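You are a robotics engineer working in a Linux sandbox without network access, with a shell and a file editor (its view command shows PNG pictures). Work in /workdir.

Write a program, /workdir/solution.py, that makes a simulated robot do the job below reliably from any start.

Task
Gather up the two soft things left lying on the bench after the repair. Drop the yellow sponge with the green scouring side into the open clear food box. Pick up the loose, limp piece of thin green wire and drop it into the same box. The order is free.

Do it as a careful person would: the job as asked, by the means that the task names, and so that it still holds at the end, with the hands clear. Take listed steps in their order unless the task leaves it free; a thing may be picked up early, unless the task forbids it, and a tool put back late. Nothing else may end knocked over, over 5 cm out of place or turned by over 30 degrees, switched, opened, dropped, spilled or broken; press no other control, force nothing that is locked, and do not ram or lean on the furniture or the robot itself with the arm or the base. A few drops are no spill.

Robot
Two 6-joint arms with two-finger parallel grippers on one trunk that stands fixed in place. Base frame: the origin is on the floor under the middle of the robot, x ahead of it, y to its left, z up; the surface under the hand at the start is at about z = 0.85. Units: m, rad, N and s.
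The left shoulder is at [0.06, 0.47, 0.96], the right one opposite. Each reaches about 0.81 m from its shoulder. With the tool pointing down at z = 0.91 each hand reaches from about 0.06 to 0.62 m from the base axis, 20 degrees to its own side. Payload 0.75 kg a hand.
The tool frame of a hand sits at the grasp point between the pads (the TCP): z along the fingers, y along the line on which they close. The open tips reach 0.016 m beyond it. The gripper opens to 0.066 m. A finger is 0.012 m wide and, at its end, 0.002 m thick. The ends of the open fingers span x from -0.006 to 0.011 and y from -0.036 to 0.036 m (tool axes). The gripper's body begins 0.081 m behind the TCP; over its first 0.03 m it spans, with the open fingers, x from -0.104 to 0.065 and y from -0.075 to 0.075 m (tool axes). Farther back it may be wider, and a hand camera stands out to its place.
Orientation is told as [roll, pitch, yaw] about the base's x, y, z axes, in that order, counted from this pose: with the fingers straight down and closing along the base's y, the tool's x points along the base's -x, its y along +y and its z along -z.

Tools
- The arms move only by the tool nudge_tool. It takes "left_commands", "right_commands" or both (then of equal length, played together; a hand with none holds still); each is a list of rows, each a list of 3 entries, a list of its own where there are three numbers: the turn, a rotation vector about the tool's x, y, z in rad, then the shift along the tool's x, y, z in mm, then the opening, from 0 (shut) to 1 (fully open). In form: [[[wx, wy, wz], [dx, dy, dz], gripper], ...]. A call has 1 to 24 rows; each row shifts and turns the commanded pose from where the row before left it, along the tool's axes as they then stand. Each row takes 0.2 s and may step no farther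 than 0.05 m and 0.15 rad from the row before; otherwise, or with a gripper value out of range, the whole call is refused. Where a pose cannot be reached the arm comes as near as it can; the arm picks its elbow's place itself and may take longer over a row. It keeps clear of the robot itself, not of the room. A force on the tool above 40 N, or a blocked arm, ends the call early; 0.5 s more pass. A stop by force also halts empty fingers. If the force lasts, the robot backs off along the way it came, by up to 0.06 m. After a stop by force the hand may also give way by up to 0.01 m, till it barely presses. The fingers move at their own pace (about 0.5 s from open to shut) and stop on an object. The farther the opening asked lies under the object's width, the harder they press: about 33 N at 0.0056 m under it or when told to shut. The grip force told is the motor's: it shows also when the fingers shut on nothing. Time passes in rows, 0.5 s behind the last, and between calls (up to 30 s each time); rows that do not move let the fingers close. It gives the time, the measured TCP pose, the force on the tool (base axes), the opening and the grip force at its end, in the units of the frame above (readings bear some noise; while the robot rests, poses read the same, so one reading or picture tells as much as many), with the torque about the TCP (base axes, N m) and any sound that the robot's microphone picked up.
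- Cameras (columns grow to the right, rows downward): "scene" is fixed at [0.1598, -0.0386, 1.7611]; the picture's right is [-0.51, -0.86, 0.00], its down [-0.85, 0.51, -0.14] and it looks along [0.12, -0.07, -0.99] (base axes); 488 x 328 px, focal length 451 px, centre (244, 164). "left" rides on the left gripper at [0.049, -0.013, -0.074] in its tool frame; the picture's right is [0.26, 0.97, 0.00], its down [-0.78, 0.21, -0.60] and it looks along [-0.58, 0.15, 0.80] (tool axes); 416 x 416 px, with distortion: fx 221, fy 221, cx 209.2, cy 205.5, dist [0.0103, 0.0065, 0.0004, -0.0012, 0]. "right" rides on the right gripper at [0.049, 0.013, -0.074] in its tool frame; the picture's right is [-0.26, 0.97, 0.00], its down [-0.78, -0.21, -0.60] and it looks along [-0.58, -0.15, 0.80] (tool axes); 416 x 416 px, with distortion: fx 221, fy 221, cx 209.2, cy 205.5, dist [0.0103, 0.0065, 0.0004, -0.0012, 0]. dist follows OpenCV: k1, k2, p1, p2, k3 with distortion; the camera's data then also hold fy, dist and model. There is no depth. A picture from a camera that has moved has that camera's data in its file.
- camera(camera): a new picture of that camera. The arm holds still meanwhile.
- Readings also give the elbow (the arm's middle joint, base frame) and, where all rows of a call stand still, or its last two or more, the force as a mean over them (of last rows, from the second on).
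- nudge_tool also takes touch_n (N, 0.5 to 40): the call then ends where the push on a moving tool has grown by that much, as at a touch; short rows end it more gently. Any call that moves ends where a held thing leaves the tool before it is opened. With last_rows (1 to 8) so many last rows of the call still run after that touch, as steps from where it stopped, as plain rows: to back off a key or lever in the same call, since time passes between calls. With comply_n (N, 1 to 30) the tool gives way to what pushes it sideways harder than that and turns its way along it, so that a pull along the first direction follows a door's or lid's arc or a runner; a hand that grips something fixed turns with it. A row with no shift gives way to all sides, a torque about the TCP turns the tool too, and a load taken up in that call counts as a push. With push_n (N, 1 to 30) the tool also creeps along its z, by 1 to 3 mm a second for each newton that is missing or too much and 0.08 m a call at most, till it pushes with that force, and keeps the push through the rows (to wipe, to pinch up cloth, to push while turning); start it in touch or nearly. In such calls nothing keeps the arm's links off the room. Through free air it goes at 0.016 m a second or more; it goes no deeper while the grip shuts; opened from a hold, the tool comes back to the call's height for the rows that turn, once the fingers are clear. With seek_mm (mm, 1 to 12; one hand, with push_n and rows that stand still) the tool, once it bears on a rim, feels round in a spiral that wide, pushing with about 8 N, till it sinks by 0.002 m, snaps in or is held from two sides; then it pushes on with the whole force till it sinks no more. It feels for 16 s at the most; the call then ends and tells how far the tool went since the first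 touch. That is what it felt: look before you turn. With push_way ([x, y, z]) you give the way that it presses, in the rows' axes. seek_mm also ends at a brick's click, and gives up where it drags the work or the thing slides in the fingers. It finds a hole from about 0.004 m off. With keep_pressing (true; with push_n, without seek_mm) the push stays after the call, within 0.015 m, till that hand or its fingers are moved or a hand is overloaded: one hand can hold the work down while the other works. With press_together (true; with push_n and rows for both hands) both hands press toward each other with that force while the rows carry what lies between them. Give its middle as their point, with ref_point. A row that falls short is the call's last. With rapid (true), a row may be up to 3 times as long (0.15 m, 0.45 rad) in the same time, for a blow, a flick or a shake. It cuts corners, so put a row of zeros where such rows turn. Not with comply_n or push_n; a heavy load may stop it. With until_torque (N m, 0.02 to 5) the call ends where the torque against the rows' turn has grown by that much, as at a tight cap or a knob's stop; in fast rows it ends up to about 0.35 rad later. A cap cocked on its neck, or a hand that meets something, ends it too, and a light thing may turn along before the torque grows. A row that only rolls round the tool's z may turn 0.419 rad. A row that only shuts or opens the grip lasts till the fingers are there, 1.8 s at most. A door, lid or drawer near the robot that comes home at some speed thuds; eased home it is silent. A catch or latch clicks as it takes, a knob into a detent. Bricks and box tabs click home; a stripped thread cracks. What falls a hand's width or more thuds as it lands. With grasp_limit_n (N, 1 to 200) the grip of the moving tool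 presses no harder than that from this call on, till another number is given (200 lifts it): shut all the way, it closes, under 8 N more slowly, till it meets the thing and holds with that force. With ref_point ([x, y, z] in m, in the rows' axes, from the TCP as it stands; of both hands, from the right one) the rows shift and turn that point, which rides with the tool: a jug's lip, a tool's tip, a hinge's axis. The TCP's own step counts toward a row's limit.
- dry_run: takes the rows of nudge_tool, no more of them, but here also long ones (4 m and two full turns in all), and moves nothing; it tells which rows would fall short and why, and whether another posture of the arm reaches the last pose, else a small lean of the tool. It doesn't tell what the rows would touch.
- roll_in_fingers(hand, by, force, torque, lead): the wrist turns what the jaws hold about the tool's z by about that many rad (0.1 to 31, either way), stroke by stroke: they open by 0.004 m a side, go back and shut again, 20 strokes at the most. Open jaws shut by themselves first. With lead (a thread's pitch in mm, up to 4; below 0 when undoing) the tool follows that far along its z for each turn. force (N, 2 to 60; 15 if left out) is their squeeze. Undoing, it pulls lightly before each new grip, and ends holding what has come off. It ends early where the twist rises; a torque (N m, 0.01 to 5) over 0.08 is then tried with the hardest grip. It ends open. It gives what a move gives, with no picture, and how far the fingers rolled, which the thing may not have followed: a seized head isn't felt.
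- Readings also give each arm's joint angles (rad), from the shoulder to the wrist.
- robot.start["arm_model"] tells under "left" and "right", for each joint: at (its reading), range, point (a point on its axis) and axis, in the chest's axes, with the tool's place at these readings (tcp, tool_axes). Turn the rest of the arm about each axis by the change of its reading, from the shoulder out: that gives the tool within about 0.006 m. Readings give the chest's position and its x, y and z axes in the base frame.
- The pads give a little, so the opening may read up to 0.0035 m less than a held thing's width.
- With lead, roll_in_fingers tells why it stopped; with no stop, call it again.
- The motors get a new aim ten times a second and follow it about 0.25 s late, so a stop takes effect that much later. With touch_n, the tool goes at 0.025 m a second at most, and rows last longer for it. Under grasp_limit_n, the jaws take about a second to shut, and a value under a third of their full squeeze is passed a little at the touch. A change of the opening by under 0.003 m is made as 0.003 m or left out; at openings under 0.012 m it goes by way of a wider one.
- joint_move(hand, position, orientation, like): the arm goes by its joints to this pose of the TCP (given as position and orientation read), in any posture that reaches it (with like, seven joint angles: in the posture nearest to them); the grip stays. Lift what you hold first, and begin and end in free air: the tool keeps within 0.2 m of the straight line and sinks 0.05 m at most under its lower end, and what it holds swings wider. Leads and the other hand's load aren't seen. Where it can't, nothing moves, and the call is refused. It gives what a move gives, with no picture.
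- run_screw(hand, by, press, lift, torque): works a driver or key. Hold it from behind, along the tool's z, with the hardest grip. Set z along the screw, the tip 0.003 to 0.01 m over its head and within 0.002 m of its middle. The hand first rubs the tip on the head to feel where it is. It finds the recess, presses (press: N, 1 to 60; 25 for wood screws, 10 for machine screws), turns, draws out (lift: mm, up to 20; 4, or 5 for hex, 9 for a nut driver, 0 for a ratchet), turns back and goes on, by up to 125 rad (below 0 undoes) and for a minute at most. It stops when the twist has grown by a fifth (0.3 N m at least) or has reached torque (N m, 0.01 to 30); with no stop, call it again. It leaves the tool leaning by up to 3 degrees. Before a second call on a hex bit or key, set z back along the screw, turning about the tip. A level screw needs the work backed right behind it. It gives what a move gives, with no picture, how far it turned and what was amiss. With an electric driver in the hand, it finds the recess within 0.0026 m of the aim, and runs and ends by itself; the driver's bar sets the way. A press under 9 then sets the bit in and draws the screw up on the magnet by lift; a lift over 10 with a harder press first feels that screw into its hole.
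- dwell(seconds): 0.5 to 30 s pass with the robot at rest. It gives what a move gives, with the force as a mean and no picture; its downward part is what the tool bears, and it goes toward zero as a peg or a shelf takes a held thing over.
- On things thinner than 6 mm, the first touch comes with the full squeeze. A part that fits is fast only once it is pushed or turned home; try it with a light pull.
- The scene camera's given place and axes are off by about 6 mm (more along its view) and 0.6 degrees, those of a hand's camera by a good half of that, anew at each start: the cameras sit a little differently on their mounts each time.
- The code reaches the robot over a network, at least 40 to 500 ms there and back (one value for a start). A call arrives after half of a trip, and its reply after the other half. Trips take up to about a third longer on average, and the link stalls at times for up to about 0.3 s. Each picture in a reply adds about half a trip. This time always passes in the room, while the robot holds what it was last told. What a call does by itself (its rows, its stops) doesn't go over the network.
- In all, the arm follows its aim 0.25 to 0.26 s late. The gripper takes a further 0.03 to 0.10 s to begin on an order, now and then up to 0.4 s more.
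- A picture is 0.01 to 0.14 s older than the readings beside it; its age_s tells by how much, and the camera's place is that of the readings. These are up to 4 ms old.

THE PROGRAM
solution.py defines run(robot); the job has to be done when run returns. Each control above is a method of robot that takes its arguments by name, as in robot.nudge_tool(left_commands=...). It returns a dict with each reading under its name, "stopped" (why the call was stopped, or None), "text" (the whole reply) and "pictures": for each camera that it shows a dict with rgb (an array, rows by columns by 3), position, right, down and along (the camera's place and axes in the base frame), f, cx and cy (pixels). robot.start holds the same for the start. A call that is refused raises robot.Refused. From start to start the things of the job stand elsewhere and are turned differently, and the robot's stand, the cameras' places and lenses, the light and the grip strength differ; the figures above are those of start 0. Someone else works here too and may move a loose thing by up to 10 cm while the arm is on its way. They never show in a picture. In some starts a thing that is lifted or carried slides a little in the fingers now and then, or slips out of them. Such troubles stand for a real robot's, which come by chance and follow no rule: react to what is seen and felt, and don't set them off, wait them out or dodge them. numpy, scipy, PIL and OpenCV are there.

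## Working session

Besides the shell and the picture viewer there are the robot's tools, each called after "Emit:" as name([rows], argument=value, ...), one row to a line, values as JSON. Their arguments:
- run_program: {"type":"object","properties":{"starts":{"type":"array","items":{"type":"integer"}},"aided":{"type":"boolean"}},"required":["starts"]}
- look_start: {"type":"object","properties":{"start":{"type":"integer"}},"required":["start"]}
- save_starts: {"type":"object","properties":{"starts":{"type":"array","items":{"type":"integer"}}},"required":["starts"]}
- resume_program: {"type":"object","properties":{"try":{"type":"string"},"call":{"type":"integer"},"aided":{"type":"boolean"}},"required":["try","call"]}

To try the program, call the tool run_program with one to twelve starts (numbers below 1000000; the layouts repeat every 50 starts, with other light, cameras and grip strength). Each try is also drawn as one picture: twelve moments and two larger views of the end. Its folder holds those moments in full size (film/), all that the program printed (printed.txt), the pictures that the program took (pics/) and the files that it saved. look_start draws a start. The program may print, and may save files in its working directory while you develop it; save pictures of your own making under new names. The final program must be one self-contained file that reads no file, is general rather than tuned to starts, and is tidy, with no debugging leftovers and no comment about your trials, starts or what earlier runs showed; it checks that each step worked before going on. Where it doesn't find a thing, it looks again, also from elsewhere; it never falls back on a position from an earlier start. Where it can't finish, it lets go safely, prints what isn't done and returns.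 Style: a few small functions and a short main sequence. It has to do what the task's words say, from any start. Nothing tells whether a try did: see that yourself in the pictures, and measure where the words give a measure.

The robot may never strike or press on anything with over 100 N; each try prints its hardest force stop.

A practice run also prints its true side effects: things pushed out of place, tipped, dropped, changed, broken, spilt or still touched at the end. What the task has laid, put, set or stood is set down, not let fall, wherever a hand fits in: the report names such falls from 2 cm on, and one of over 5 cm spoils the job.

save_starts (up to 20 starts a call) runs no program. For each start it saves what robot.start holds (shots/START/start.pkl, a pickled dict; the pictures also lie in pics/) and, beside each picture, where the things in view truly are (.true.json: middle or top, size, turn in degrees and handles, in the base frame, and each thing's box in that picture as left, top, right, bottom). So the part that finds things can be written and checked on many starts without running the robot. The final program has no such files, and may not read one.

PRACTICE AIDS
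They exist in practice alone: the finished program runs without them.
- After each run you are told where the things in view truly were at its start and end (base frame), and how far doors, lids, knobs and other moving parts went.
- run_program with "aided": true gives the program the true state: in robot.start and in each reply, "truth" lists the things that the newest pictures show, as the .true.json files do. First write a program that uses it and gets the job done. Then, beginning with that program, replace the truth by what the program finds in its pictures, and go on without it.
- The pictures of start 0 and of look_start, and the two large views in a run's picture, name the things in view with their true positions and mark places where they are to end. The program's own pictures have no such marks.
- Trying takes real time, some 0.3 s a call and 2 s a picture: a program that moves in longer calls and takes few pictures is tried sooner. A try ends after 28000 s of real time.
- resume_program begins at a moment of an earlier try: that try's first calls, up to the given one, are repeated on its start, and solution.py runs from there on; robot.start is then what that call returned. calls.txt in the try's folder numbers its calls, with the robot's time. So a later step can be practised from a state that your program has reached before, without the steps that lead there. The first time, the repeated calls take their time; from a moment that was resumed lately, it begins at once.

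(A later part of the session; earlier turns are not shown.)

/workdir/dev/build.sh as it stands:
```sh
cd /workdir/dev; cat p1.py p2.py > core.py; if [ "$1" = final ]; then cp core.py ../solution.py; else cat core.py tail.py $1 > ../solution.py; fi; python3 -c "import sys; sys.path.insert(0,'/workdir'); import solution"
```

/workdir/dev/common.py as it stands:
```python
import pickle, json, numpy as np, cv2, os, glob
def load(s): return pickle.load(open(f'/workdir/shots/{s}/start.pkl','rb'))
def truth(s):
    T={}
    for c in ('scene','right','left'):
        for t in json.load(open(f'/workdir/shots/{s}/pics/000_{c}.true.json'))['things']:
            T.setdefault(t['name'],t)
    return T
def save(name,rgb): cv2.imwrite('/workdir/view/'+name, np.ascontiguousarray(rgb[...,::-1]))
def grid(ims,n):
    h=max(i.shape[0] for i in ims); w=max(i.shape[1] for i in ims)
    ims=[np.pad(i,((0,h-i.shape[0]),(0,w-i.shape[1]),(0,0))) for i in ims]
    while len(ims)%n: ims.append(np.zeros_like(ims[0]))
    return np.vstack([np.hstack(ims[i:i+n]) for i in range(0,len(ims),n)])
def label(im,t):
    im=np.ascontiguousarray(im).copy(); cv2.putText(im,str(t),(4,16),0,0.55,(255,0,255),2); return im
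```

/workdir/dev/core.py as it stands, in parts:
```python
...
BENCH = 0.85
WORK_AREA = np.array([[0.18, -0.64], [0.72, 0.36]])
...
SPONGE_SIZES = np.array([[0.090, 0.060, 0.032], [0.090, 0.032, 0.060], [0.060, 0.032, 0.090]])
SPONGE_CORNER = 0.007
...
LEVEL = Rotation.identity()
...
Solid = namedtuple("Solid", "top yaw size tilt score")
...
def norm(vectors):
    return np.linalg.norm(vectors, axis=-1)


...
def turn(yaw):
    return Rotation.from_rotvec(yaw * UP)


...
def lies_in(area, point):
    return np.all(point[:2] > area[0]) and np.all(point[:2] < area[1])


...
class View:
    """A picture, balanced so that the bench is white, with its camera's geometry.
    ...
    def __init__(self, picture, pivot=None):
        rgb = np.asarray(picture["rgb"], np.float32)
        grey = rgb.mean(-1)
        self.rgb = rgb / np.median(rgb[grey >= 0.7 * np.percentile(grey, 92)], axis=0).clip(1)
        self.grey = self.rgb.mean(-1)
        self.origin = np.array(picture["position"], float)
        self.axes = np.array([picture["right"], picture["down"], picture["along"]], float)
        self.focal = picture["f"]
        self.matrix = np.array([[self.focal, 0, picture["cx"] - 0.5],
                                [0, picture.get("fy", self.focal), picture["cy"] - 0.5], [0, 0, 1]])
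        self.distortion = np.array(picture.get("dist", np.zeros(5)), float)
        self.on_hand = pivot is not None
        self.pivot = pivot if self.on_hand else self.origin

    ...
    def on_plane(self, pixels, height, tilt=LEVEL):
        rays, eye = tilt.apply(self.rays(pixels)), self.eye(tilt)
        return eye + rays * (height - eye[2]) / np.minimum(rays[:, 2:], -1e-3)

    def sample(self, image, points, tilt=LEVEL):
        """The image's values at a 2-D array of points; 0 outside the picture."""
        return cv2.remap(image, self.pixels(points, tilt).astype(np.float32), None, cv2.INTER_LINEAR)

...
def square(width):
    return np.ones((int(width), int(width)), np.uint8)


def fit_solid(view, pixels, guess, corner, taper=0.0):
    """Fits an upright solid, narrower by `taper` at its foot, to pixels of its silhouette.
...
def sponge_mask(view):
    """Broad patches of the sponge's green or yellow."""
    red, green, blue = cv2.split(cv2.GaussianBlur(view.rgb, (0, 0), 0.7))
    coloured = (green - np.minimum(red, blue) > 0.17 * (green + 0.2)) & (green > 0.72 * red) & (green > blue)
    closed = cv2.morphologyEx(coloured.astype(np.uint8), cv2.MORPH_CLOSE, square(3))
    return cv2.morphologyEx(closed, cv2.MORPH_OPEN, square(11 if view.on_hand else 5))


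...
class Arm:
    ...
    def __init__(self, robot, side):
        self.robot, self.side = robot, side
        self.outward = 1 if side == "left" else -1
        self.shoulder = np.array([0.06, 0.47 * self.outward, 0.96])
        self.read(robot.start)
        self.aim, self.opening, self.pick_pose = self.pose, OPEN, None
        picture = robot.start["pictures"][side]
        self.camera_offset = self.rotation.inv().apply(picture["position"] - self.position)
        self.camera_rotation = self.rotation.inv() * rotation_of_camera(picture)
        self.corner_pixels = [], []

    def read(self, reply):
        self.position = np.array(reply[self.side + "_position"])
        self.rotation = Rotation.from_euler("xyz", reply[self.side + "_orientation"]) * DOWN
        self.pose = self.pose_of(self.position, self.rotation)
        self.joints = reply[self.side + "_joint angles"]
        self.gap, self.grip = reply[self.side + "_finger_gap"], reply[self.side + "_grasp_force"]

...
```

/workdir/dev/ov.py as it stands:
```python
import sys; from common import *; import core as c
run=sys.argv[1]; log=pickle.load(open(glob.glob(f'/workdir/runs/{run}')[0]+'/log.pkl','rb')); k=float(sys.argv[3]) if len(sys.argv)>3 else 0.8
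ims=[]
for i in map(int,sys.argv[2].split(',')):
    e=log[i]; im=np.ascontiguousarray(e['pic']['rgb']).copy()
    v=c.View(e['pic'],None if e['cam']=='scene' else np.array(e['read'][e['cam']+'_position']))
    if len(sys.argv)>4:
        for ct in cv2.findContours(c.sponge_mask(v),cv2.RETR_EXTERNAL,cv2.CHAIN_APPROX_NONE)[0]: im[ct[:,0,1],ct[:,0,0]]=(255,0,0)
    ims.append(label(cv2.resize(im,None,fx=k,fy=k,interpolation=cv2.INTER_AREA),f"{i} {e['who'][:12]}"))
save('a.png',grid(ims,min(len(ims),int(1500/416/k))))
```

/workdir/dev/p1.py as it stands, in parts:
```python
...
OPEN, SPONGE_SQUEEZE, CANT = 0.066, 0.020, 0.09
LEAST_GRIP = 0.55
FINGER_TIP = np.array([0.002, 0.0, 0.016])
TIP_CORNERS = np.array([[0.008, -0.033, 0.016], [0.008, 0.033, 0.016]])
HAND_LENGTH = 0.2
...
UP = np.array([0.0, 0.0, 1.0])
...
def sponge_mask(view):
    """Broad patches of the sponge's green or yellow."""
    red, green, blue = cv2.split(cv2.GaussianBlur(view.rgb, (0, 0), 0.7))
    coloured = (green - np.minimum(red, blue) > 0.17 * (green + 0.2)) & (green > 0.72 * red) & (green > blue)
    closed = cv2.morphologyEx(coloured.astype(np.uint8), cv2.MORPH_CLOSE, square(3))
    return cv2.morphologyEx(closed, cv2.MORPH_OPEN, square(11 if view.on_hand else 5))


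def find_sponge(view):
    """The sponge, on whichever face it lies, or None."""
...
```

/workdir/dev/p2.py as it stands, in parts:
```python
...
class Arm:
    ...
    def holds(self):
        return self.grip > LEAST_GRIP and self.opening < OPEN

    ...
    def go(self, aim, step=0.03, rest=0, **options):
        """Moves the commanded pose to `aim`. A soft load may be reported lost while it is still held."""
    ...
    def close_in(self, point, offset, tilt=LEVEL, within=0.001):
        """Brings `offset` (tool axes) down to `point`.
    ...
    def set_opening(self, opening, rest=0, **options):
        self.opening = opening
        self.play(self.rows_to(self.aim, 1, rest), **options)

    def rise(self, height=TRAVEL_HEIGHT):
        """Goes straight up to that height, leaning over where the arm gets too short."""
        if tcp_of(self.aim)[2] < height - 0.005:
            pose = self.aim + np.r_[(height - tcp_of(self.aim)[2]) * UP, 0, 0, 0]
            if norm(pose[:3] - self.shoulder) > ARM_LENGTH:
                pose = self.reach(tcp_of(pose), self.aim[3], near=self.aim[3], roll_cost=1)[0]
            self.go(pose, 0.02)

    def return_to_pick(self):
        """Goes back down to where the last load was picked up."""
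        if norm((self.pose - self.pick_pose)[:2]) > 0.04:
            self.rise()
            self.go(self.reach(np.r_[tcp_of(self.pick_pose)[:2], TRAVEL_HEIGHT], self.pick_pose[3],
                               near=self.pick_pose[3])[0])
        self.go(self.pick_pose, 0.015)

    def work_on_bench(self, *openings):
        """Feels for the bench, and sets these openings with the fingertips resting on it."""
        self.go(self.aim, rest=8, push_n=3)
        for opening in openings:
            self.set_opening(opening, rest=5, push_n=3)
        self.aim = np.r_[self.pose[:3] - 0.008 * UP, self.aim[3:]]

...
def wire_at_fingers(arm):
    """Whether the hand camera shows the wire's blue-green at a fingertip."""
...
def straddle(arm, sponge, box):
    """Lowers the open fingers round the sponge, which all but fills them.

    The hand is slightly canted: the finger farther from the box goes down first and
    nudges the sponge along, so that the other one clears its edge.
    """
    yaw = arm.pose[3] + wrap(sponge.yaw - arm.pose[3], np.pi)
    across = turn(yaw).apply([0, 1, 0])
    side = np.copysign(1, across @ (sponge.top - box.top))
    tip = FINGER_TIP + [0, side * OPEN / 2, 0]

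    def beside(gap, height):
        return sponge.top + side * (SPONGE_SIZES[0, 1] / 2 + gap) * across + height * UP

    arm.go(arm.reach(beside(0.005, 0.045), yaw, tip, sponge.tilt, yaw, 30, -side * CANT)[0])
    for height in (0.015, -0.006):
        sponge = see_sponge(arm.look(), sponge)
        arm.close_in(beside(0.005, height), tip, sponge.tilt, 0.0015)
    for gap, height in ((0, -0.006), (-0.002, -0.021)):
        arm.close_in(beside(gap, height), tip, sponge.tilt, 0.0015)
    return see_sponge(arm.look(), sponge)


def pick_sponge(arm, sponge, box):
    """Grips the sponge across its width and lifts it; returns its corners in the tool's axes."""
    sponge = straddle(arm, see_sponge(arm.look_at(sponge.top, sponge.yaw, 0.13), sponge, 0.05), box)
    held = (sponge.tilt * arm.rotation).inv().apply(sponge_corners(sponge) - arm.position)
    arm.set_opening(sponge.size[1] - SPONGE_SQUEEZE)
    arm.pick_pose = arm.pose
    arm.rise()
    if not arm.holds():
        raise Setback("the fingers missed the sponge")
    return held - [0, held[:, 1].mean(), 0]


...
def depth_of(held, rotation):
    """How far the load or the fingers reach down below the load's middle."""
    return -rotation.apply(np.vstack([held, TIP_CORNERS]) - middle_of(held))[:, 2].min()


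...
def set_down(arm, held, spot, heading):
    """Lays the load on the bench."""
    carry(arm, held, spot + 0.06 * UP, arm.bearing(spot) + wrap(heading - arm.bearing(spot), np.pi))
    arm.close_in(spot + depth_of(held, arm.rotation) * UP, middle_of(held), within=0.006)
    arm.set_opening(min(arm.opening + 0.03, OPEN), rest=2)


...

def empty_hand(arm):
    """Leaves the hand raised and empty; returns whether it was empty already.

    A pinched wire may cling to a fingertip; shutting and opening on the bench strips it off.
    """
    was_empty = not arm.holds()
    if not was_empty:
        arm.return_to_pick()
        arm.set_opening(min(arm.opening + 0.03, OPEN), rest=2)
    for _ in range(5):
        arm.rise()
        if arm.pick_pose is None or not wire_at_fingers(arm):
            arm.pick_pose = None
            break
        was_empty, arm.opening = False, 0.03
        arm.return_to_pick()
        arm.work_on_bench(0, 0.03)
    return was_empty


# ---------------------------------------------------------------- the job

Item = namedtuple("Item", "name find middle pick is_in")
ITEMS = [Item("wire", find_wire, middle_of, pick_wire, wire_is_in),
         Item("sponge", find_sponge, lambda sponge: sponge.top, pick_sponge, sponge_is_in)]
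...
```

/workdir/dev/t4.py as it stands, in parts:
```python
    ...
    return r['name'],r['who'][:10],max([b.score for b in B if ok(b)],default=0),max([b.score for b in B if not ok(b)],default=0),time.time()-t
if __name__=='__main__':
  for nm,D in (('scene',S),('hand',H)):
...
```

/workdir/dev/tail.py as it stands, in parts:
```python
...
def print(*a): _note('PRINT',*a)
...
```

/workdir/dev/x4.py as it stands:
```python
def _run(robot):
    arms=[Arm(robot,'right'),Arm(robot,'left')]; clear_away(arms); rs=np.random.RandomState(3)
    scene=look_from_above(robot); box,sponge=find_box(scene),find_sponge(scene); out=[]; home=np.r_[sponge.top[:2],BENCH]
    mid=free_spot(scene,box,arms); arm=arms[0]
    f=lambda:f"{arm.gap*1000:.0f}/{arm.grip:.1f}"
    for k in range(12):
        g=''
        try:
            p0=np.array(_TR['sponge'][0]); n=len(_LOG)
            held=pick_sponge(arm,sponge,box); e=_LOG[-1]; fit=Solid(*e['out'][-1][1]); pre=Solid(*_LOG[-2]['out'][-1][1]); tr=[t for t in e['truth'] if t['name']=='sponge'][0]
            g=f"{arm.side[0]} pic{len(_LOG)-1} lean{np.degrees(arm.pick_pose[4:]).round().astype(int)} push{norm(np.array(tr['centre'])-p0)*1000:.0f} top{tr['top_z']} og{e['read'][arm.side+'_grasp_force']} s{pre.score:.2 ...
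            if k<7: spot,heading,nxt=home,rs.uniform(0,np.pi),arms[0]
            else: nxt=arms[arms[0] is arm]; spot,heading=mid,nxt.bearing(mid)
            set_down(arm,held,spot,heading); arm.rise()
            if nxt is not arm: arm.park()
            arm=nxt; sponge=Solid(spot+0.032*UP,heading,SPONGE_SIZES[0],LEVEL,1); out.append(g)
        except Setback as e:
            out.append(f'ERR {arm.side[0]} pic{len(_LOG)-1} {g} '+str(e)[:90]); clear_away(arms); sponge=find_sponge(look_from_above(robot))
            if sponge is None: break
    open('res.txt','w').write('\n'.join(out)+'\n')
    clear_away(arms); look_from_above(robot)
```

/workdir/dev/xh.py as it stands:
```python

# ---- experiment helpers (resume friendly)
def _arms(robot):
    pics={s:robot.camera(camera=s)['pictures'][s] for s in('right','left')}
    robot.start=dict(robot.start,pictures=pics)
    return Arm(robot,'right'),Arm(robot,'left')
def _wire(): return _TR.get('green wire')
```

```bash
cd /workdir/dev; cat > t6.py <<'E'
from common import *; import core as c
from core import *
import sys
from multiprocessing import Pool
def view_of(e): return c.View(e['pic'],None if e['cam']=='scene' else np.array(e['read'][e['cam']+'_position']))
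def cands(view):
    mask = sponge_mask(view)
    black = ((view.grey < 0.33) & (cv2.dilate(mask, square(5)) == 0)).astype(np.uint8)
    hidden = cv2.dilate(black, square(9), borderValue=1)
    out=[]
    for contour in cv2.findContours(mask, cv2.RETR_EXTERNAL, cv2.CHAIN_APPROX_NONE)[0]:
        pixels = contour[:, 0]; found=[]
        patch = view.on_plane(pixels, BENCH + SPONGE_SIZES[0, 2])
        middle, sides, angle = cv2.minAreaRect(patch[:, :2].astype(np.float32))
        edge = pixels[hidden[pixels[:, 1], pixels[:, 0]] == 0]
        inner = view.rgb[cv2.erode(cv2.drawContours(0 * mask, [contour], 0, 1, cv2.FILLED), square(3)) > 0]
        green = inner[:, 1] > 1.15 * inner[:, 0]
        if not (lies_in(WORK_AREA, np.array(middle)) and min(sides) > 0.024 and 0.05 < max(sides) < 0.25 and len(edge) > 0.35 * len(pixels)): continue
        ef=len(edge)/len(pixels); edge = edge[::1 + len(edge) // 150]
        for size, trust in zip(SPONGE_SIZES, (1, 0.85, 0.7)):
            for yaw in np.radians(angle) + np.array([0, np.pi / 2]):
                guess = Solid(np.r_[middle, BENCH + size[2]], yaw, size, LEVEL, 0)
                sponge, errors = fit_solid(view, edge, guess, SPONGE_CORNER)
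                oddness = np.hypot((sponge.top[2] - guess.top[2]) / 0.06, sponge.tilt.magnitude() / 0.4)
                match = np.exp(-errors ** 2 / 4).mean() / (1 + oddness ** 2)
                found.append(sponge._replace(score=trust * match * (1 if green.any() else 0.8)))
        b=max(found,key=lambda s:s.score)
        y=inner[~green,1]
        out.append((b.top.round(3).tolist(),int(b.size[2]*1000),round(b.score,2),'g',round(green.mean(),2),'std',round(inner[:,1].std()/inner[:,1].mean(),2),'ystd',round(y.std()/y.mean(),2) if len(y) else 0,'ef',round(ef,2),'dark',round((inner.max(1)<0.25).mean(),2)))
    return out
def job(a):
    kind,k=a; res=[]
    if kind=='shot':
        st=load(k); T=truth(k)
        for cam in('scene','right','left'):
            v=View(st['pictures'][cam],None if cam=='scene' else np.array(st[cam+'_position']))
            for o in cands(v):
                true='sponge' in T and norm(np.array(o[0][:2])-np.array(T['sponge'].get('centre') or T['sponge'].get('middle'))[:2])<0.04
                if not true or o[4]<0.3: res.append((k,cam,true,o))
    else:
        try: log=pickle.load(open(k+'/log.pkl','rb'))
        except Exception: return []
        last=None
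        for i,e in enumerate(log):
            if 'cam' not in e: return res
            for t in e.get('truth') or []:
                if t['name']=='sponge': last=t
            if last is None or not(e['cam']=='scene' or 'search' in e['who'] or 'inspect' in e['who'] or 'look_at<pick_sp' in e['who']): continue
            if 'x' in sys.argv and i>25: break
            for o in cands(view_of(e)):
                true=norm(np.array(o[0][:2])-last['centre'][:2])<0.05
                if not true or o[4]<0.3: res.append((k[14:],i,e['cam'],true,o))
    return res
if __name__=='__main__':
    J=[('shot',s) for s in range(35)]+[('run',d) for d in sorted(glob.glob('/workdir/runs/0*'))]
    with Pool(8) as p:
        R=[r for rs in p.map(job,J,1) for r in rs]
    R=[r for r in R if r[-1][2]>0.38]
    print(len(R))
    for r in sorted(R,key=lambda r:(r[-2],-r[-1][2]))[:70]: print(str(r).replace('np.float64','').replace('np.float32','').replace('(','').replace(')','').replace("'",''))
E
nproc; time python3 t6.py x 2>&1 | tail -75; python3 ov.py 027_start16 37,38,39 1 m
```

```text
2
14
16, right, np.False_, [0.604, -0.325, 0.872], 32, 0.85, g, 0.69, std, 0.16, ystd, 0.13, ef, 0.62, dark, 0.02
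6, right, np.False_, [0.566, -0.307, 0.872], 32, 0.81, g, 0.7, std, 0.15, ystd, 0.12, ef, 0.58, dark, 0.0
31, scene, np.False_, [0.706, -0.522, 0.883], 32, 0.78, g, 0.0, std, 0.27, ystd, 0.27, ef, 0.54, dark, 0.03
0, left, np.False_, [0.376, -0.177, 0.93], 60, 0.73, g, 0.45, std, 0.17, ystd, 0.11, ef, 0.37, dark, 0.0
12, right, np.False_, [0.634, -0.645, 0.885], 32, 0.68, g, 0.01, std, 0.55, ystd, 0.54, ef, 0.61, dark, 0.2
30, right, np.False_, [0.514, -0.361, 0.871], 32, 0.67, g, 0.63, std, 0.14, ystd, 0.13, ef, 0.59, dark, 0.0
30, right, np.False_, [0.634, -0.398, 0.889], 32, 0.52, g, 0.0, std, 0.36, ystd, 0.36, ef, 0.69, dark, 0.03
016_start4, 21, left, np.False_, [0.591, -0.303, 0.898], 32, 0.45, g, 0.0, std, 0.4, ystd, 0.4, ef, 0.75, dark, 0.07
014_start4, 21, left, np.False_, [0.739, -0.438, 0.928], 60, 0.43, g, 0.0, std, 0.39, ystd, 0.39, ef, 0.74, dark, 0.07
026_start16, 5, scene, np.True_, [0.548, -0.324, 0.909], 60, 0.79, g, 0.06, std, 0.19, ystd, 0.11, ef, 1.0, dark, 0.0
026_start16, 6, scene, np.True_, [0.548, -0.324, 0.909], 60, 0.79, g, 0.06, std, 0.19, ystd, 0.11, ef, 1.0, dark, 0.0
026_start17, 25, scene, np.True_, [0.3, -0.199, 0.883], 32, 0.66, g, 0.19, std, 0.29, ystd, 0.15, ef, 0.63, dark, 0.0
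016_start9, 5, left, np.True_, [0.423, -0.336, 0.875], 32, 0.58, g, 0.19, std, 0.25, ystd, 0.12, ef, 1.0, dark, 0.02
016_start9, 12, left, np.True_, [0.427, -0.364, 0.885], 32, 0.56, g, 0.2, std, 0.25, ystd, 0.12, ef, 1.0, dark, 0.01
real	0m15.369s
user	0m27.411s
sys	0m2.111s
```

View /workdir/view/a.png

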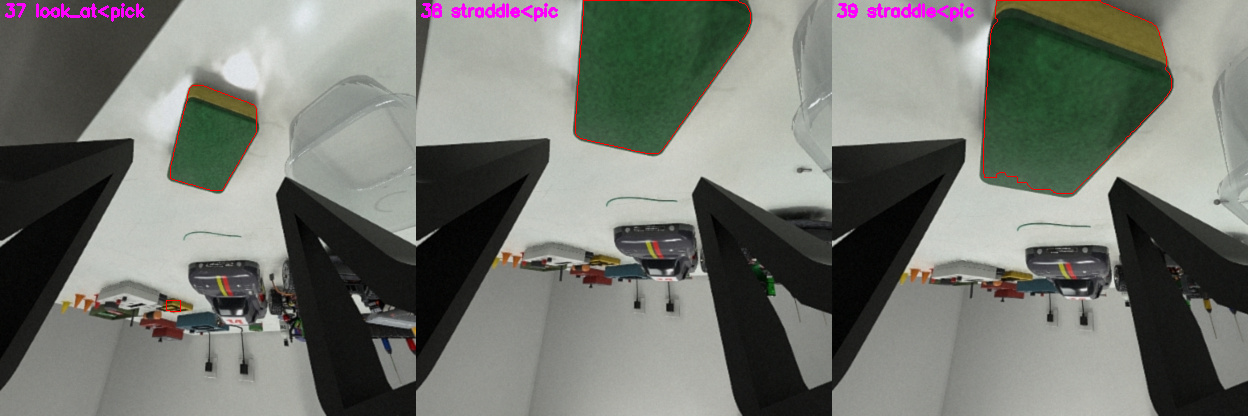

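```bash
cd /workdir/dev; cat > t7.py <<'E'
from common import *; import core as c
from core import *
def view_of(e): return c.View(e['pic'],None if e['cam']=='scene' else np.array(e['read'][e['cam']+'_position']))
log=pickle.load(open('/workdir/runs/027_start16/log.pkl','rb')); v=view_of(log[39]); rgb=cv2.GaussianBlur(v.rgb,(0,0),0.7)
for y in range(160,204,3): r,g,b=rgb[y,200]; print(y,rgb[y,200].round(2),round((g-min(r,b))/(g+.2),3))
for p in ((60,140),(40,150),(20,150),(85,345),(10,330)): r,g,b=rgb[p]; print(p,rgb[p].round(2),round((g-min(r,b))/(g+.2),3))
E
python3 t7.py
```

```text
160 [0.35 0.53 0.4 ] 0.239
163 [0.35 0.52 0.39] 0.234
166 [0.36 0.52 0.41] 0.228
169 [0.39 0.54 0.43] 0.206
172 [0.4  0.55 0.44] 0.202
175 [0.41 0.56 0.45] 0.197
178 [0.41 0.56 0.45] 0.201
181 [0.43 0.57 0.47] 0.184
184 [0.43 0.57 0.47] 0.183
187 [0.45 0.6  0.5 ] 0.183
190 [0.47 0.58 0.51] 0.14
193 [1.13 1.15 1.15] 0.012
196 [1.15 1.16 1.17] 0.007
199 [1.15 1.15 1.17] 0.003
202 [1.15 1.15 1.17] -0.002
(60, 140) [1.2  1.21 1.25] 0.009
(40, 150) [1.31 1.31 1.38] -0.001
(20, 150) [0.82 0.83 0.84] 0.006
(85, 345) [0.99 0.98 0.97] 0.014
(10, 330) [0.7  0.7  0.69] 0.005
```

```bash
cd /workdir/dev; python3 - <<'E'
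s=open('p1.py').read()
s=s.replace('''        green = inner[:, 1] > 1.15 * inner[:, 0]
        plain = green.mean() > 0.3 or inner[:, 1].std() < 0.13 * inner[:, 1].mean()
''','''        green = inner[:, 1] > 1.15 * inner[:, 0]
        plain = green.mean() > 0.3 or inner[~green, 1].std() < 0.2 * inner[~green, 1].mean()
''')
open('p1.py','w').write(s)
E
sh build.sh; cat > t8.py <<'E'
from common import *; import core as c
from core import *
from multiprocessing import Pool
def view_of(e): return c.View(e['pic'],None if e['cam']=='scene' else np.array(e['read'][e['cam']+'_position']))
def mk(th):
    def sponge_mask(view):
        red, green, blue = cv2.split(cv2.GaussianBlur(view.rgb, (0, 0), 0.7))
        coloured = (green - np.minimum(red, blue) > th * (green + 0.2)) & (green > 0.72 * red) & (green > blue)
        closed = cv2.morphologyEx(coloured.astype(np.uint8), cv2.MORPH_CLOSE, square(3))
        return cv2.morphologyEx(closed, cv2.MORPH_OPEN, square(11 if view.on_hand else 5))
    return sponge_mask
def job(k):
    try: log=pickle.load(open(k+'/log.pkl','rb'))
    except Exception: return []
    res=[]
    for i,e in enumerate(log):
        if 'cam' not in e: return res
        names=[o[0] for o in e.get('out',[])]
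        if not('find_sponge' in names or 'sponge_is_in' in names): continue
        r=[]
        for th in (0.17,0.13,0.10):
            c.sponge_mask=mk(th); s=c.find_sponge(view_of(e)); r.append((s.score,s.top[2]) if s else (0,np.nan))
        res.append((k[14:],i,'scene' if e['cam']=='scene' else 'in' if 'sponge_is_in' in names else 'far' if 'look_at' in e['who'] else 'near',r))
    return res
if __name__=='__main__':
    with Pool(2) as p: R=[r for rs in p.map(job,sorted(glob.glob('/workdir/runs/01[4-8]*')+glob.glob('/workdir/runs/027*')),1) for r in rs]
    for kind in('scene','far','near','in'):
        A=np.array([r[3] for r in R if r[2]==kind]); print(kind,len(A),'mean',A[:,:,0].mean(0).round(3),'p10',np.percentile(A[:,:,0],10,axis=0).round(2),'none',(A[:,:,0]==0).sum(0),'z',np.nanmedian(A[:,:,1],0).round(4))
    for r in R:
        a=np.array(r[3])[:,0]
        if np.ptp(a)>0.15: print(r[:3],a.round(2))
E
time python3 t8.py
```

```text
scene 87 mean [0.71  0.714 0.695] p10 [0. 0. 0.] none [21 21 21] z [0.8806 0.8836 0.8848]
far 190 mean [0.29  0.286 0.283] p10 [0. 0. 0.] none [130 130 130] z [0.8914 0.8929 0.8943]
near 216 mean [0.884 0.896 0.893] p10 [0.81 0.82 0.82] none [4 1 1] z [0.8894 0.8898 0.8903]
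in 33 mean [0.613 0.613 0.604] p10 [0. 0. 0.] none [10 10 10] z [0.8928 0.895  0.8966]
('014_start4', 41, 'in') [0.96 0.97 0.81]
('014_start4', 58, 'scene') [0.94 0.86 0.79]
('016_start16', 56, 'near') [0.65 0.78 0.81]
('016_start16', 57, 'near') [0.   0.46 0.59]
('016_start16', 64, 'near') [0.79 0.42 0.54]
('016_start16', 71, 'near') [0.   0.55 0.55]
('016_start16', 78, 'near') [0.41 0.55 0.59]
('016_start16', 85, 'near') [0.   0.56 0.54]
('016_start4', 25, 'near') [0.54 0.81 0.83]
('016_start9', 43, 'near') [0.55 0.8  0.82]
('027_start16', 39, 'near') [0.65 0.84 0.84]
real	1m2.546s
user	1m59.473s
sys	0m3.228s
```

```bash
cd /workdir/dev; python3 - <<'E'
s=open('p1.py').read()
s=s.replace('> 0.17 * (green + 0.2)','> 0.13 * (green + 0.2)')
s=s.replace('''LEAST_GRIP = 0.55
''','''LEAST_GRIP = 0.55
RELEASE_HEIGHT = 0.015  # the sponge has to sink out of the open fingers, or it wedges between them
''')
open('p1.py','w').write(s)
s=open('p2.py').read()
s=s.replace('''    for gap, height in ((0, -0.006), (-0.002, -0.021)):
        arm.close_in(beside(gap, height), tip, sponge.tilt, 0.0015)
    return''','''    for gap, height in ((0, -0.006), (-0.003, -0.028)):
        arm.close_in(beside(gap, height), tip, sponge.tilt, 0.0015)
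    arm.pick_pose = arm.pose
    return''')
s=s.replace('''    arm.set_opening(sponge.size[1] - SPONGE_SQUEEZE)
    arm.pick_pose = arm.pose
''','''    arm.set_opening(sponge.size[1] - SPONGE_SQUEEZE)
''')
s=s.replace('''        """Goes back down to where the last load was picked up."""''','''        """Goes back down to just above where the last load was picked up."""''')
s=s.replace('''        self.go(self.pick_pose, 0.015)''','''        self.go(self.pick_pose + np.r_[RELEASE_HEIGHT * UP, 0, 0, 0], 0.015)''')
s=s.replace('''spot + depth_of(held, arm.rotation) * UP,''','''spot + (depth_of(held, arm.rotation) + RELEASE_HEIGHT) * UP,''')
a=s.index('def empty_hand'); b=s.index('# ---------------------------------------------------------------- the job')
s=s[:a]+'''def empty_hand(arm):
    """Leaves the hand raised and empty; returns whether it was empty already.

    Half shutting the fingers tells if the sponge is still between them. The wire may
    cling to a fingertip; shutting and opening on the bench strips it off.
    """
    for attempt in range(5):
        arm.rise()
        if arm.pick_pose is None:
            return True
        arm.set_opening(min(arm.opening, 0.04))
        if arm.holds():
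            arm.return_to_pick()
            arm.set_opening(min(arm.opening + 0.03, OPEN), rest=2)
        elif wire_at_fingers(arm):
            arm.return_to_pick()
            arm.work_on_bench(0, 0.03)
        else:
            arm.pick_pose = None
            return attempt == 0
    return False


'''+s[b:]
open('p2.py','w').write(s)
s=open('x4.py').read()
s=s.replace("set_down(arm,held,spot,heading); arm.rise()","set_down(arm,held,spot,heading); g+='' if empty_hand(arm) else ' WEDGED'; g+=f\" end{norm((np.array(_TR['sponge'][0])-spot)[:2])*1000:.0f} {_TR['sponge'][2]}\"")
open('x4.py','w').write(s)
E
sh build.sh "xh.py x4.py"
```

```text
(no output)
```

Emit:
run_program(starts=[2,16,17], aided=true)

```text
start 2: the program ran to its end; ended at 73 s after 55 calls; force stops 0; side effects: sponge on the floor; picture: runs/028_start2/film.png
truly, at the start (base frame, m): sponge middle [0.357, -0.137, 0.866]; food box middle [0.471, 0.025, 0.88], turned 51.0 degrees; green wire middle [0.563, -0.118, 0.851]
truly, at the end (base frame, m): sponge middle [0.386, -0.557, 0.016]; food box middle [0.471, 0.025, 0.88], turned 51.0 degrees; green wire middle [0.563, -0.118, 0.851]
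truly, parts that move: front left wheel turns from 0 (shut) to 360 (open) degrees: -0 at the start, -0 to -0 on the way, -0 at the end; servo lead turns from 0 (shut) to 50 (open) degrees: -0 at the start, -0 to -0 on the way, -0 at the end; suspension arm turns from 0 (shut) to 7 (open) degrees: -0 at the start, -0 to -0 on the way, -0 at the end

start 16: the program ran to its end; ended at 300 s after 257 calls; force stops 0; side effects: none; picture: runs/028_start16/film.png
truly, at the start (base frame, m): sponge middle [0.562, -0.335, 0.866]; food box middle [0.518, 0.024, 0.88], turned -172.0 degrees; green wire middle [0.563, -0.218, 0.851]
truly, at the end (base frame, m): sponge middle [0.555, -0.334, 0.883]; food box middle [0.518, 0.024, 0.88], turned -172.0 degrees; green wire middle [0.563, -0.218, 0.851]; throttle slider middle [0.637, -0.592, 0.892], slid to -0.0 (shut 0.0, open 0.04)
truly, parts that move: servo lead turns from 0 (shut) to 50 (open) degrees: -0 at the start, -0 to -0 on the way, -0 at the end; front left wheel turns from 0 (shut) to 360 (open) degrees: -0 at the start, -0 to -0 on the way, -0 at the end; transmitter power switch slides from 0 (shut) to 12 (open) mm: 0 at the start, 0 to 0 on the way, 0 at the end; suspension arm turns from 0 (shut) to 7 (open) degrees: -0 at the start, -0 to -0 on the way, -0 at the end; rear left wheel turns from 0 (shut) to 360 (open) degrees: -0 at the start, -0 to -0 on the way, -0 at the end; steering wheel turns from 0 (shut) to 90 (open) degrees: 45 at the start, 45 to 45 on the way, 45 at the end; motor fan turns from 0 (shut) to 360 (open) degrees: -0 at the start, -0 to -0 on the way, -0 at the end; suspension arm turns from 0 (shut) to 7 (open) degrees: -0 at the start, -0 to -0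 on the way, -0 at the end

start 17: the program ran to its end; ended at 673 s after 471 calls; force stops 0; side effects: none; picture: runs/028_start17/film.png
truly, at the start (base frame, m): sponge middle [0.332, -0.184, 0.866]; food box middle [0.391, 0.098, 0.88], turned -14.0 degrees; green wire middle [0.513, -0.118, 0.851]
truly, at the end (base frame, m): sponge middle [0.356, -0.03, 0.866]; food box middle [0.391, 0.098, 0.88], turned -14.0 degrees; green wire middle [0.513, -0.118, 0.851]; throttle slider middle [0.587, -0.492, 0.892], slid to -0.0 (shut 0.0, open 0.04); transmitter power switch middle [0.595, -0.538, 0.892], slid to 0.0 (shut 0.0, open 0.012); steering wheel middle [0.607, -0.6, 0.894], turned to 45.0 degrees (shut 0.0, open 90.0)
truly, parts that move: throttle slider slides from 0 (shut) to 40 (open) mm: -0 at the start, -0 to -0 on the way, -0 at the end; transmitter power switch slides from 0 (shut) to 12 (open) mm: 0 at the start, 0 to 0 on the way, 0 at the end; steering wheel turns from 0 (shut) to 90 (open) degrees: 45 at the start, 45 to 45 on the way, 45 at the end; front left wheel turns from 0 (shut) to 360 (open) degrees: -0 at the start, -0 to -0 on the way, -0 at the end; servo lead turns from 0 (shut) to 50 (open) degrees: -0 at the start, -0 to -0 on the way, -0 at the end; servo lead turns from 0 (shut) to 50 (open) degrees: 0 at the start, 0 to 0 on the way, 0 at the end; suspension arm turns from 0 (shut) to 7 (open) degrees: -0 at the start, -0 to -0 on the way, -0 at the end; servo lead turns from 0 (shut) to 50 (open) degrees: -0 at the start, -0 to -0 on the way, -0 at the end
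```

```bash
cd /workdir; for s in 2 16 17; do echo == $s; cat runs/028_start$s/res.txt; done
```

```text
== 2
r pic4 lean[-2 -5] push8 top0.882 og0.1 s0.96>0.92 dt2 held[3 0 9] 42/6.5 skew19 WEDGED end43 0.986
ERR r pic9  the sponge is not where it was
== 16
ERR r pic4  the sponge is not where it was
ERR r pic10  the sponge is not where it was
ERR r pic16  the sponge is not where it was
ERR r pic22  the sponge is not where it was
ERR r pic28  the sponge is not where it was
ERR r pic34  the sponge is not where it was
ERR r pic40  the sponge is not where it was
ERR r pic46  the sponge is not where it was
ERR r pic52  the sponge is not where it was
ERR r pic58  the sponge is not where it was
ERR r pic64  the sponge is not where it was
ERR r pic70  the sponge is not where it was
== 17
r pic4 lean[8 1] push6 top0.882 og0.0 s0.94>0.96 dt1 held[0 0 9] 41/5.8 skew19 WEDGED end86 0.898
ERR r pic10  the sponge is not where it was
r pic16 lean[-6 -8] push5 top0.882 og0.1 s0.95>0.95 dt1 held[ 4  0 10] 41/5.8 skew19 WEDGED end4 0.882
r pic22 lean[ 3 -7] push4 top0.882 og0.0 s0.96>0.94 dt1 held[ 4  0 10] 41/6.1 skew19 WEDGED end18 0.882
r pic31 lean[-1  6] push11 top0.882 og0.0 s0.95>0.96 dt1 held[ 1  0 10] 41/6.3 skew18 WEDGED end61 0.883
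ERR r pic37  the sponge is not where it was
r pic47 lean[0 8] push5 top0.882 og0.0 s0.97>0.94 dt1 held[ 3  0 10] 42/5.0 skew18 WEDGED end30 0.882
r pic56 lean[ 1 -4] push7 top0.882 og0.1 s0.86>0.93 dt1 held[2 0 7] 42/6.7 skew18 WEDGED end16 0.882
ERR l pic62  the sponge is not where it was
ERR l pic69  the sponge is not where it was
ERR l pic75  the sponge is not where it was
ERR l pic81  the sponge is not where it was
```

```bash
cd /workdir; f(){ awk "/ PIC $2 /{p=1} p{print; n++} n>=$3{exit}" runs/028_start$1/notes.txt | cut -c1-170; echo; }; f 2 4 50; f 16 2 22; f 16 8 22
```

```text
18 PIC 4 right straddle<pick_sponge
     find_sponge top[ 367 -140  884] yaw92.4 tilt[ 1.7 -0.3] h32 s0.92
19 t20.9 r set_opening<pick_sponge [ 364.9 -138.7  877.1] [-5  2 91] Fz 3.1 gap 0.041 6.4  
      TRUE sponge (0.365, -0.137, 0.866) 0.883
20 t22.7 r rise<pick_sponge [ 363.5 -140.1  970.1] [-3  4 91] Fz -8.2 gap 0.0418 6.5  
      TRUE sponge (0.363, -0.139, 0.957) 0.976
21 t23.9 r carry<set_down [ 366.3 -131.   971.5] [ 1  1 98] Fz -5.8 gap 0.0418 6.1  
      TRUE sponge (0.365, -0.129, 0.958) 0.978
22 t25.7 r close_in<set_down [ 372.  -125.3  918.5] [-1  0 98] Fz 7.0 gap 0.0418 5.9  
      TRUE sponge (0.371, -0.123, 0.905) 0.925
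23 t26.7 r close_in<set_down [ 370.6 -128.6  899.5] [ 0  0 98] Fz 6.3 gap 0.0418 6.4  
      TRUE sponge (0.37, -0.127, 0.886) 0.906
24 t27.4 r close_in<set_down [ 369.4 -130.2  894.7] [ 0  1 98] Fz 5.9 gap 0.0418 6.0  
      TRUE sponge (0.368, -0.129, 0.881) 0.901
25 t29.7 r set_opening<set_down [ 369.2 -130.4  894.2] [ 0  0 98] Fz 0.1 gap 0.0659 0.1  
      TRUE sponge (0.367, -0.128, 0.866) 0.882
26 t31.2 r rise<empty_hand [ 367.9 -130.8  972. ] [ 2  2 98] Fz -8.5 gap 0.0659 0.1  
      TRUE sponge (0.378, -0.129, 0.866) 0.882
27 t32.2 r set_opening<empty_hand [ 368.3 -130.5  973.1] [ 2  2 98] Fz -6.4 gap 0.04 0.0  
28 PIC 5 right wire_at_fingers<empty_hand
     wire_at_fingers True
29 t34.7 r return_to_pick<empty_hand [ 365.6 -138.5  892.6] [-4  2 91] Fz 6.4 gap 0.04 0.1  
30 t37.1 r work_on_bench<empty_hand [ 365.6 -138.4  890.4] [-4  2 91] Fz 7.0 gap 0.04 0.1  
31 t39.1 r set_opening<work_on_bench [ 365.1 -138.2  889.8] [-4  2 91] Fz 8.9 gap 0.0043 22.7  
      TRUE sponge (0.379, -0.129, 0.866) 0.884
32 t41.1 r set_opening<work_on_bench [ 364.7 -137.7  889.1] [-4  2 91] Fz 8.9 gap 0.0302 0.1  
      TRUE sponge (0.385, -0.129, 0.866) 0.883
33 t42.8 r rise<empty_hand [ 364.8 -140.4  977.7] [-3  4 91] Fz -8.2 gap 0.0306 0.0  
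      TRUE sponge (0.385, -0.133, 0.866) 0.882
34 t43.6 r set_opening<empty_hand [ 364.6 -140.3  978.7] [-3  4 91] Fz -7.8 gap 0.0306 0.0  
35 PIC 6 right wire_at_fingers<empty_hand
     wire_at_fingers True
36 t45.7 r return_to_pick<empty_hand [ 365.3 -138.4  899. ] [-4  2 92] Fz 6.3 gap 0.0306 0.0  
37 t48.1 r work_on_bench<empty_hand [ 366.2 -138.3  893. ] [-5  2 92] Fz 7.7 gap 0.0306 0.1  
38 t50.7 r set_opening<work_on_bench [ 366.4 -138.3  890.3] [-5  2 91] Fz 8.9 gap 0.0022 21.9  
      TRUE sponge (0.386, -0.132, 0.866) 0.883
39 t52.6 r set_opening<work_on_bench [ 366.7 -138.1  888.8] [-5  2 91] Fz 10.1 gap 0.0299 0.1  
      TRUE sponge (0.396, -0.132, 0.866) 0.882
40 t54.4 r rise<empty_hand [ 366.4 -140.9  978.8] [-3  4 91] Fz -8.8 gap 0.0299 0.2  
      TRUE sponge (0.395, -0.135, 0.866) 0.882
41 t55.2 r set_opening<empty_hand [ 366.2 -141.4  979.7] [-3  4 91] Fz -8.8 gap 0.0299 0.1  
42 PIC 7 right wire_at_fingers<empty_hand
     wire_at_fingers True
43 t57.3 r return_to_pick<empty_hand [ 366.8 -139.6  898.8] [-4  2 91] Fz 5.7 gap 0.0299 0.2  
44 t59.7 r work_on_bench<empty_hand [ 367.  -139.4  892.6] [-4  2 91] Fz 7.5 gap 0.0299 0.0  
45 t63.5 r set_opening<work_on_bench [ 367.2 -139.2  887.1] [-4  2 91] Fz 8.0 gap 0.0 19.8  
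      TRUE sponge (0.398, -0.14, 0.873) 0.9
46 t65.5 r set_opening<work_on_bench [ 367.5 -139.8  885.6] [-5  2 91] Fz 8.1 gap 0.0299 0.1  
      TRUE sponge (0.409, -0.138, 0.867) 0.886
47 t67.2 r rise<empty_hand [ 365.5 -141.5  978.1] [-3  4 91] Fz -10.0 gap 0.0299 0.1  

9 PIC 2 right straddle<pick_sponge
     find_sponge top[ 560 -336  889] yaw85.6 tilt[-2.1  0.2] h32 s0.94
10 t16.2 r close_in<straddle [ 565.7 -331.   930.6] [ 4 -1 86] Fz 5.9 gap 0.0659 0.0  
11 t17.1 r close_in<straddle [ 564.  -332.5  925.1] [ 4  0 86] Fz 4.5 gap 0.0659 0.0  
12 t18.1 r close_in<straddle [ 562.8 -332.9  923.5] [ 5  0 86] Fz 4.7 gap 0.0659 0.0  
13 PIC 3 right straddle<pick_sponge
     find_sponge top[ 560 -337  888] yaw85.5 tilt[-2.5 -0.3] h32 s0.94
14 t19.7 r close_in<straddle [ 563.2 -332.8  906.2] [ 5  0 86] Fz 6.3 gap 0.0659 0.0  
15 t20.7 r close_in<straddle [ 563.4 -335.4  901.7] [ 5  1 86] Fz 6.5 gap 0.0659 0.1  
16 t21.6 r close_in<straddle [ 559.8 -334.   900.5] [ 6  0 86] Fz 2.9 gap 0.0659 0.1  
      TRUE sponge (0.56, -0.335, 0.866) 0.882
17 t22.8 r close_in<straddle [ 557.3 -334.1  890.2] [ 7  0 86] Fz 8.1 gap 0.0659 0.0  
      TRUE sponge (0.559, -0.335, 0.866) 0.883
18 t23.8 r close_in<straddle [ 556.8 -334.   883.3] [ 7  0 86] Fz 8.8 gap 0.0659 0.0  
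      TRUE sponge (0.559, -0.334, 0.868) 0.889
19 t24.7 r close_in<straddle [ 554.7 -334.   875.8] [ 7  1 86] Fz 6.0 gap 0.0659 0.1  
      TRUE sponge (0.554, -0.335, 0.883) 0.915
20 t25.7 r close_in<straddle [ 555.  -333.   874.4] [ 7  0 86] Fz 4.6 gap 0.0659 0.1  
      TRUE sponge (0.555, -0.334, 0.883) 0.915
21 t26.7 r close_in<straddle [ 555.3 -332.9  872.6] [ 7  0 86] Fz 3.1 gap 0.0659 0.1  
22 PIC 4 right straddle<pick_sponge
     find_sponge None

32 PIC 8 right straddle<pick_sponge
     find_sponge top[ 559 -341  915] yaw88.4 tilt[-7.1 -5.8] h60 s0.65
33 t42.8 r close_in<straddle [ 560.2 -335.6  949.9] [ 5  1 88] Fz 2.7 gap 0.0659 0.1  
34 t43.9 r close_in<straddle [ 560.4 -336.7  944.8] [ 5  1 88] Fz 6.2 gap 0.0659 0.0  
35 PIC 9 right straddle<pick_sponge
     find_sponge top[ 556 -339  913] yaw88.2 tilt[-6.7 -5.7] h60 s0.65
36 t45.5 r close_in<straddle [ 559.9 -334.6  936.9] [ 6  1 88] Fz 6.3 gap 0.0659 0.0  
37 t46.7 r close_in<straddle [ 556.8 -335.2  920.1] [ 6  1 88] Fz 4.5 gap 0.0659 0.1  
38 t47.6 r close_in<straddle [ 556.8 -335.6  919.7] [ 6  1 88] Fz -0.9 gap 0.0659 0.0  
39 t48.7 r close_in<straddle [ 558.6 -335.3  919.7] [ 6  1 88] Fz 3.5 gap 0.0659 0.0  
40 t49.7 r close_in<straddle [ 554.2 -335.5  920. ] [ 7  1 88] Fz -3.3 gap 0.0659 0.1  
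41 t50.8 r close_in<straddle [ 552.4 -335.5  911.5] [ 7  1 88] Fz 5.9 gap 0.0659 0.0  
42 t51.8 r close_in<straddle [ 550.  -335.4  903. ] [ 8  1 88] Fz 4.8 gap 0.0659 0.1  
43 PIC 10 right straddle<pick_sponge
     find_sponge None
44 t54.2 r rise<empty_hand [ 548.  -335.2  967.7] [ 3  1 88] Fz -6.9 gap 0.0659 0.1  
45 t55.3 r set_opening<empty_hand [ 548.2 -335.2  969.7] [ 3  1 88] Fz -8.9 gap 0.04 0.0  
46 PIC 11 right wire_at_fingers<empty_hand
     wire_at_fingers False
47 t58.5 r park<clear_away [ 245.4 -559.7 1095.5] [ 0  0 17] Fz 6.3 gap 0.0659 0.1  
48 t59.5 r park<clear_away [ 242.9 -560.5 1095.5] [ 1  1 17] Fz 3.2 gap 0.0659 0.1  
49 PIC 12 scene look_from_above
```

```bash
cd /workdir/dev; python3 - <<'E'
from common import *
from core import *
print(truth(0)['sponge'], truth(5)['sponge'])
log=pickle.load(open('/workdir/runs/028_start16/log.pkl','rb'))
for i in (0,4,8): print([t for t in log[i]['truth'] if t['name']=='sponge'])
# top face size from the green area, scene camera
def view_of(e): return View(e['pic'],None if e['cam']=='scene' else np.array(e['read'][e['cam']+'_position']))
S=[]
for run in sorted(glob.glob('/workdir/runs/01[4-8]*')):
    e=pickle.load(open(run+'/log.pkl','rb'))[0]
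    if e.get('cam')!='scene': continue
    v=view_of(e); s=find_sponge(v)
    if s is None: continue
    u=np.arange(-.07,.07,.0005); w=np.arange(-.05,.05,.0005)
    G=np.stack(np.meshgrid(u,w,[0],indexing='ij'),-1)[:,:,0]; P=turn(s.yaw).apply(G.reshape(-1,3)).reshape(G.shape)+np.r_[s.top[:2],.882]
    red=v.sample(np.ascontiguousarray(v.rgb[...,0]),P); lo=np.median(red[120:160,80:120])
    def width(p):
        c=len(p)//2; r=[]
        for q in (p[c:],p[c::-1]):
            hi=q[-25:].mean(); r.append(np.argmax(q>(lo+hi)/2)*.5)
        return sum(r)
    S.append((width(red[:,80:120].mean(1)),width(red[110:170].mean(0))))
print(np.array(S).T, np.median(S,0))
E
```

```text
{'name': 'sponge', 'centre': [0.412, -0.216, 0.866], 'corners': [[0.451, -0.253, 0.853], [0.432, -0.166, 0.853], [0.373, -0.179, 0.853], [0.392, -0.266, 0.867]], 'top_z': 0.882, 'box': [229, 53, 282, 107]} {'name': 'sponge', 'centre': [0.426, -0.361, 0.866], 'corners': [[0.478, -0.375, 0.853], [0.419, -0.308, 0.853], [0.374, -0.347, 0.867], [0.433, -0.415, 0.879]], 'top_z': 0.882, 'box': [99, 189, 153, 236]}
[{'name': 'sponge', 'centre': [0.562, -0.335, 0.866], 'corners': [[0.596, -0.293, 0.867], [0.537, -0.288, 0.853], [0.528, -0.377, 0.853], [0.587, -0.382, 0.853]], 'top_z': 0.882}]
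[{'name': 'sponge', 'centre': [0.555, -0.334, 0.883], 'corners': [[0.572, -0.289, 0.901], [0.542, -0.287, 0.863], [0.537, -0.38, 0.864], [0.567, -0.382, 0.902]], 'top_z': 0.915}]
[{'name': 'sponge', 'centre': [0.555, -0.334, 0.883], 'corners': [[0.572, -0.289, 0.901], [0.542, -0.287, 0.863], [0.537, -0.38, 0.864], [0.567, -0.382, 0.902]], 'top_z': 0.915}]
[[99.5 95.5 94.5 99.5 99.5 96.5 94.  95.5 94.5 95.  95.5 97.  99.5 94.5
  96.  94.5 95.5 97.  95.5 95.5]
 [66.  66.  64.5 66.  66.  65.5 66.5 63.5 64.  66.  66.  67.  66.  64.
  67.  65.  65.  64.5 65.  66.5]] [95.5 66. ]
```

```bash
cd /workdir/dev; cat > t9.py <<'E'
from common import *; import core as c
from core import *
from multiprocessing import Pool
def view_of(e): return c.View(e['pic'],None if e['cam']=='scene' else np.array(e['read'][e['cam']+'_position']))
CASES=[((.090,.060,.032),.007),((.096,.066,.032),.007),((.096,.066,.032),.004),((.095,.065,.032),.005),((.095,.065,.030),.005)]
def job(k):
    try: log=pickle.load(open(k+'/log.pkl','rb'))
    except Exception: return []
    res=[]
    for i,e in enumerate(log[:45]):
        if 'cam' not in e: return res
        out=[o for o in e.get('out',[]) if o[0]=='find_sponge' and o[1] is not None]
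        if not out or out[0][1][4]<0.8 or out[0][1][2][2]>0.04: continue
        r=[]
        for size,corner in CASES:
            c.SPONGE_SIZES=np.array([size]); c.SPONGE_CORNER=corner; s=c.find_sponge(view_of(e)); r.append((s.score,s.top[2]) if s else (0,np.nan))
        res.append((k[14:],i,'scene' if e['cam']=='scene' else 'far' if 'look_at' in e['who'] else 'near',r))
    return res
if __name__=='__main__':
    with Pool(2) as p: R=[r for rs in p.map(job,sorted(glob.glob('/workdir/runs/01[4-8]*')+glob.glob('/workdir/runs/027*')),1) for r in rs]
    for kind in('scene','far','near'):
        A=np.array([r[3] for r in R if r[2]==kind]); print(kind,len(A),'mean',A[:,:,0].mean(0).round(3),'p10',np.percentile(A[:,:,0],10,axis=0).round(2),'z',np.nanmedian(A[:,:,1],0).round(4),'sd',np.nanstd(A[:,:,1],0).round(4))
E
sh build.sh; time python3 t9.py; python3 ov.py 028_start17 2,3,4 1.2
```

```text
scene 45 mean [0.953 0.743 0.734 0.805 0.83 ] p10 [0.91 0.64 0.63 0.71 0.74] z [0.8829 0.8778 0.8778 0.8778 0.8758] sd [0.0016 0.0013 0.0013 0.0013 0.0012]
far 51 mean [0.91  0.912 0.88  0.911 0.905] p10 [0.88 0.89 0.85 0.89 0.88] z [0.893  0.8771 0.8769 0.8795 0.8794] sd [0.0027 0.0035 0.0036 0.0033 0.0035]
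near 172 mean [0.919 0.908 0.862 0.889 0.888] p10 [0.88 0.87 0.81 0.84 0.84] z [0.8905 0.8815 0.8814 0.8833 0.8833] sd [0.0028 0.0032 0.0031 0.003  0.003 ]
real	0m33.608s
user	0m57.739s
sys	0m3.157s
```

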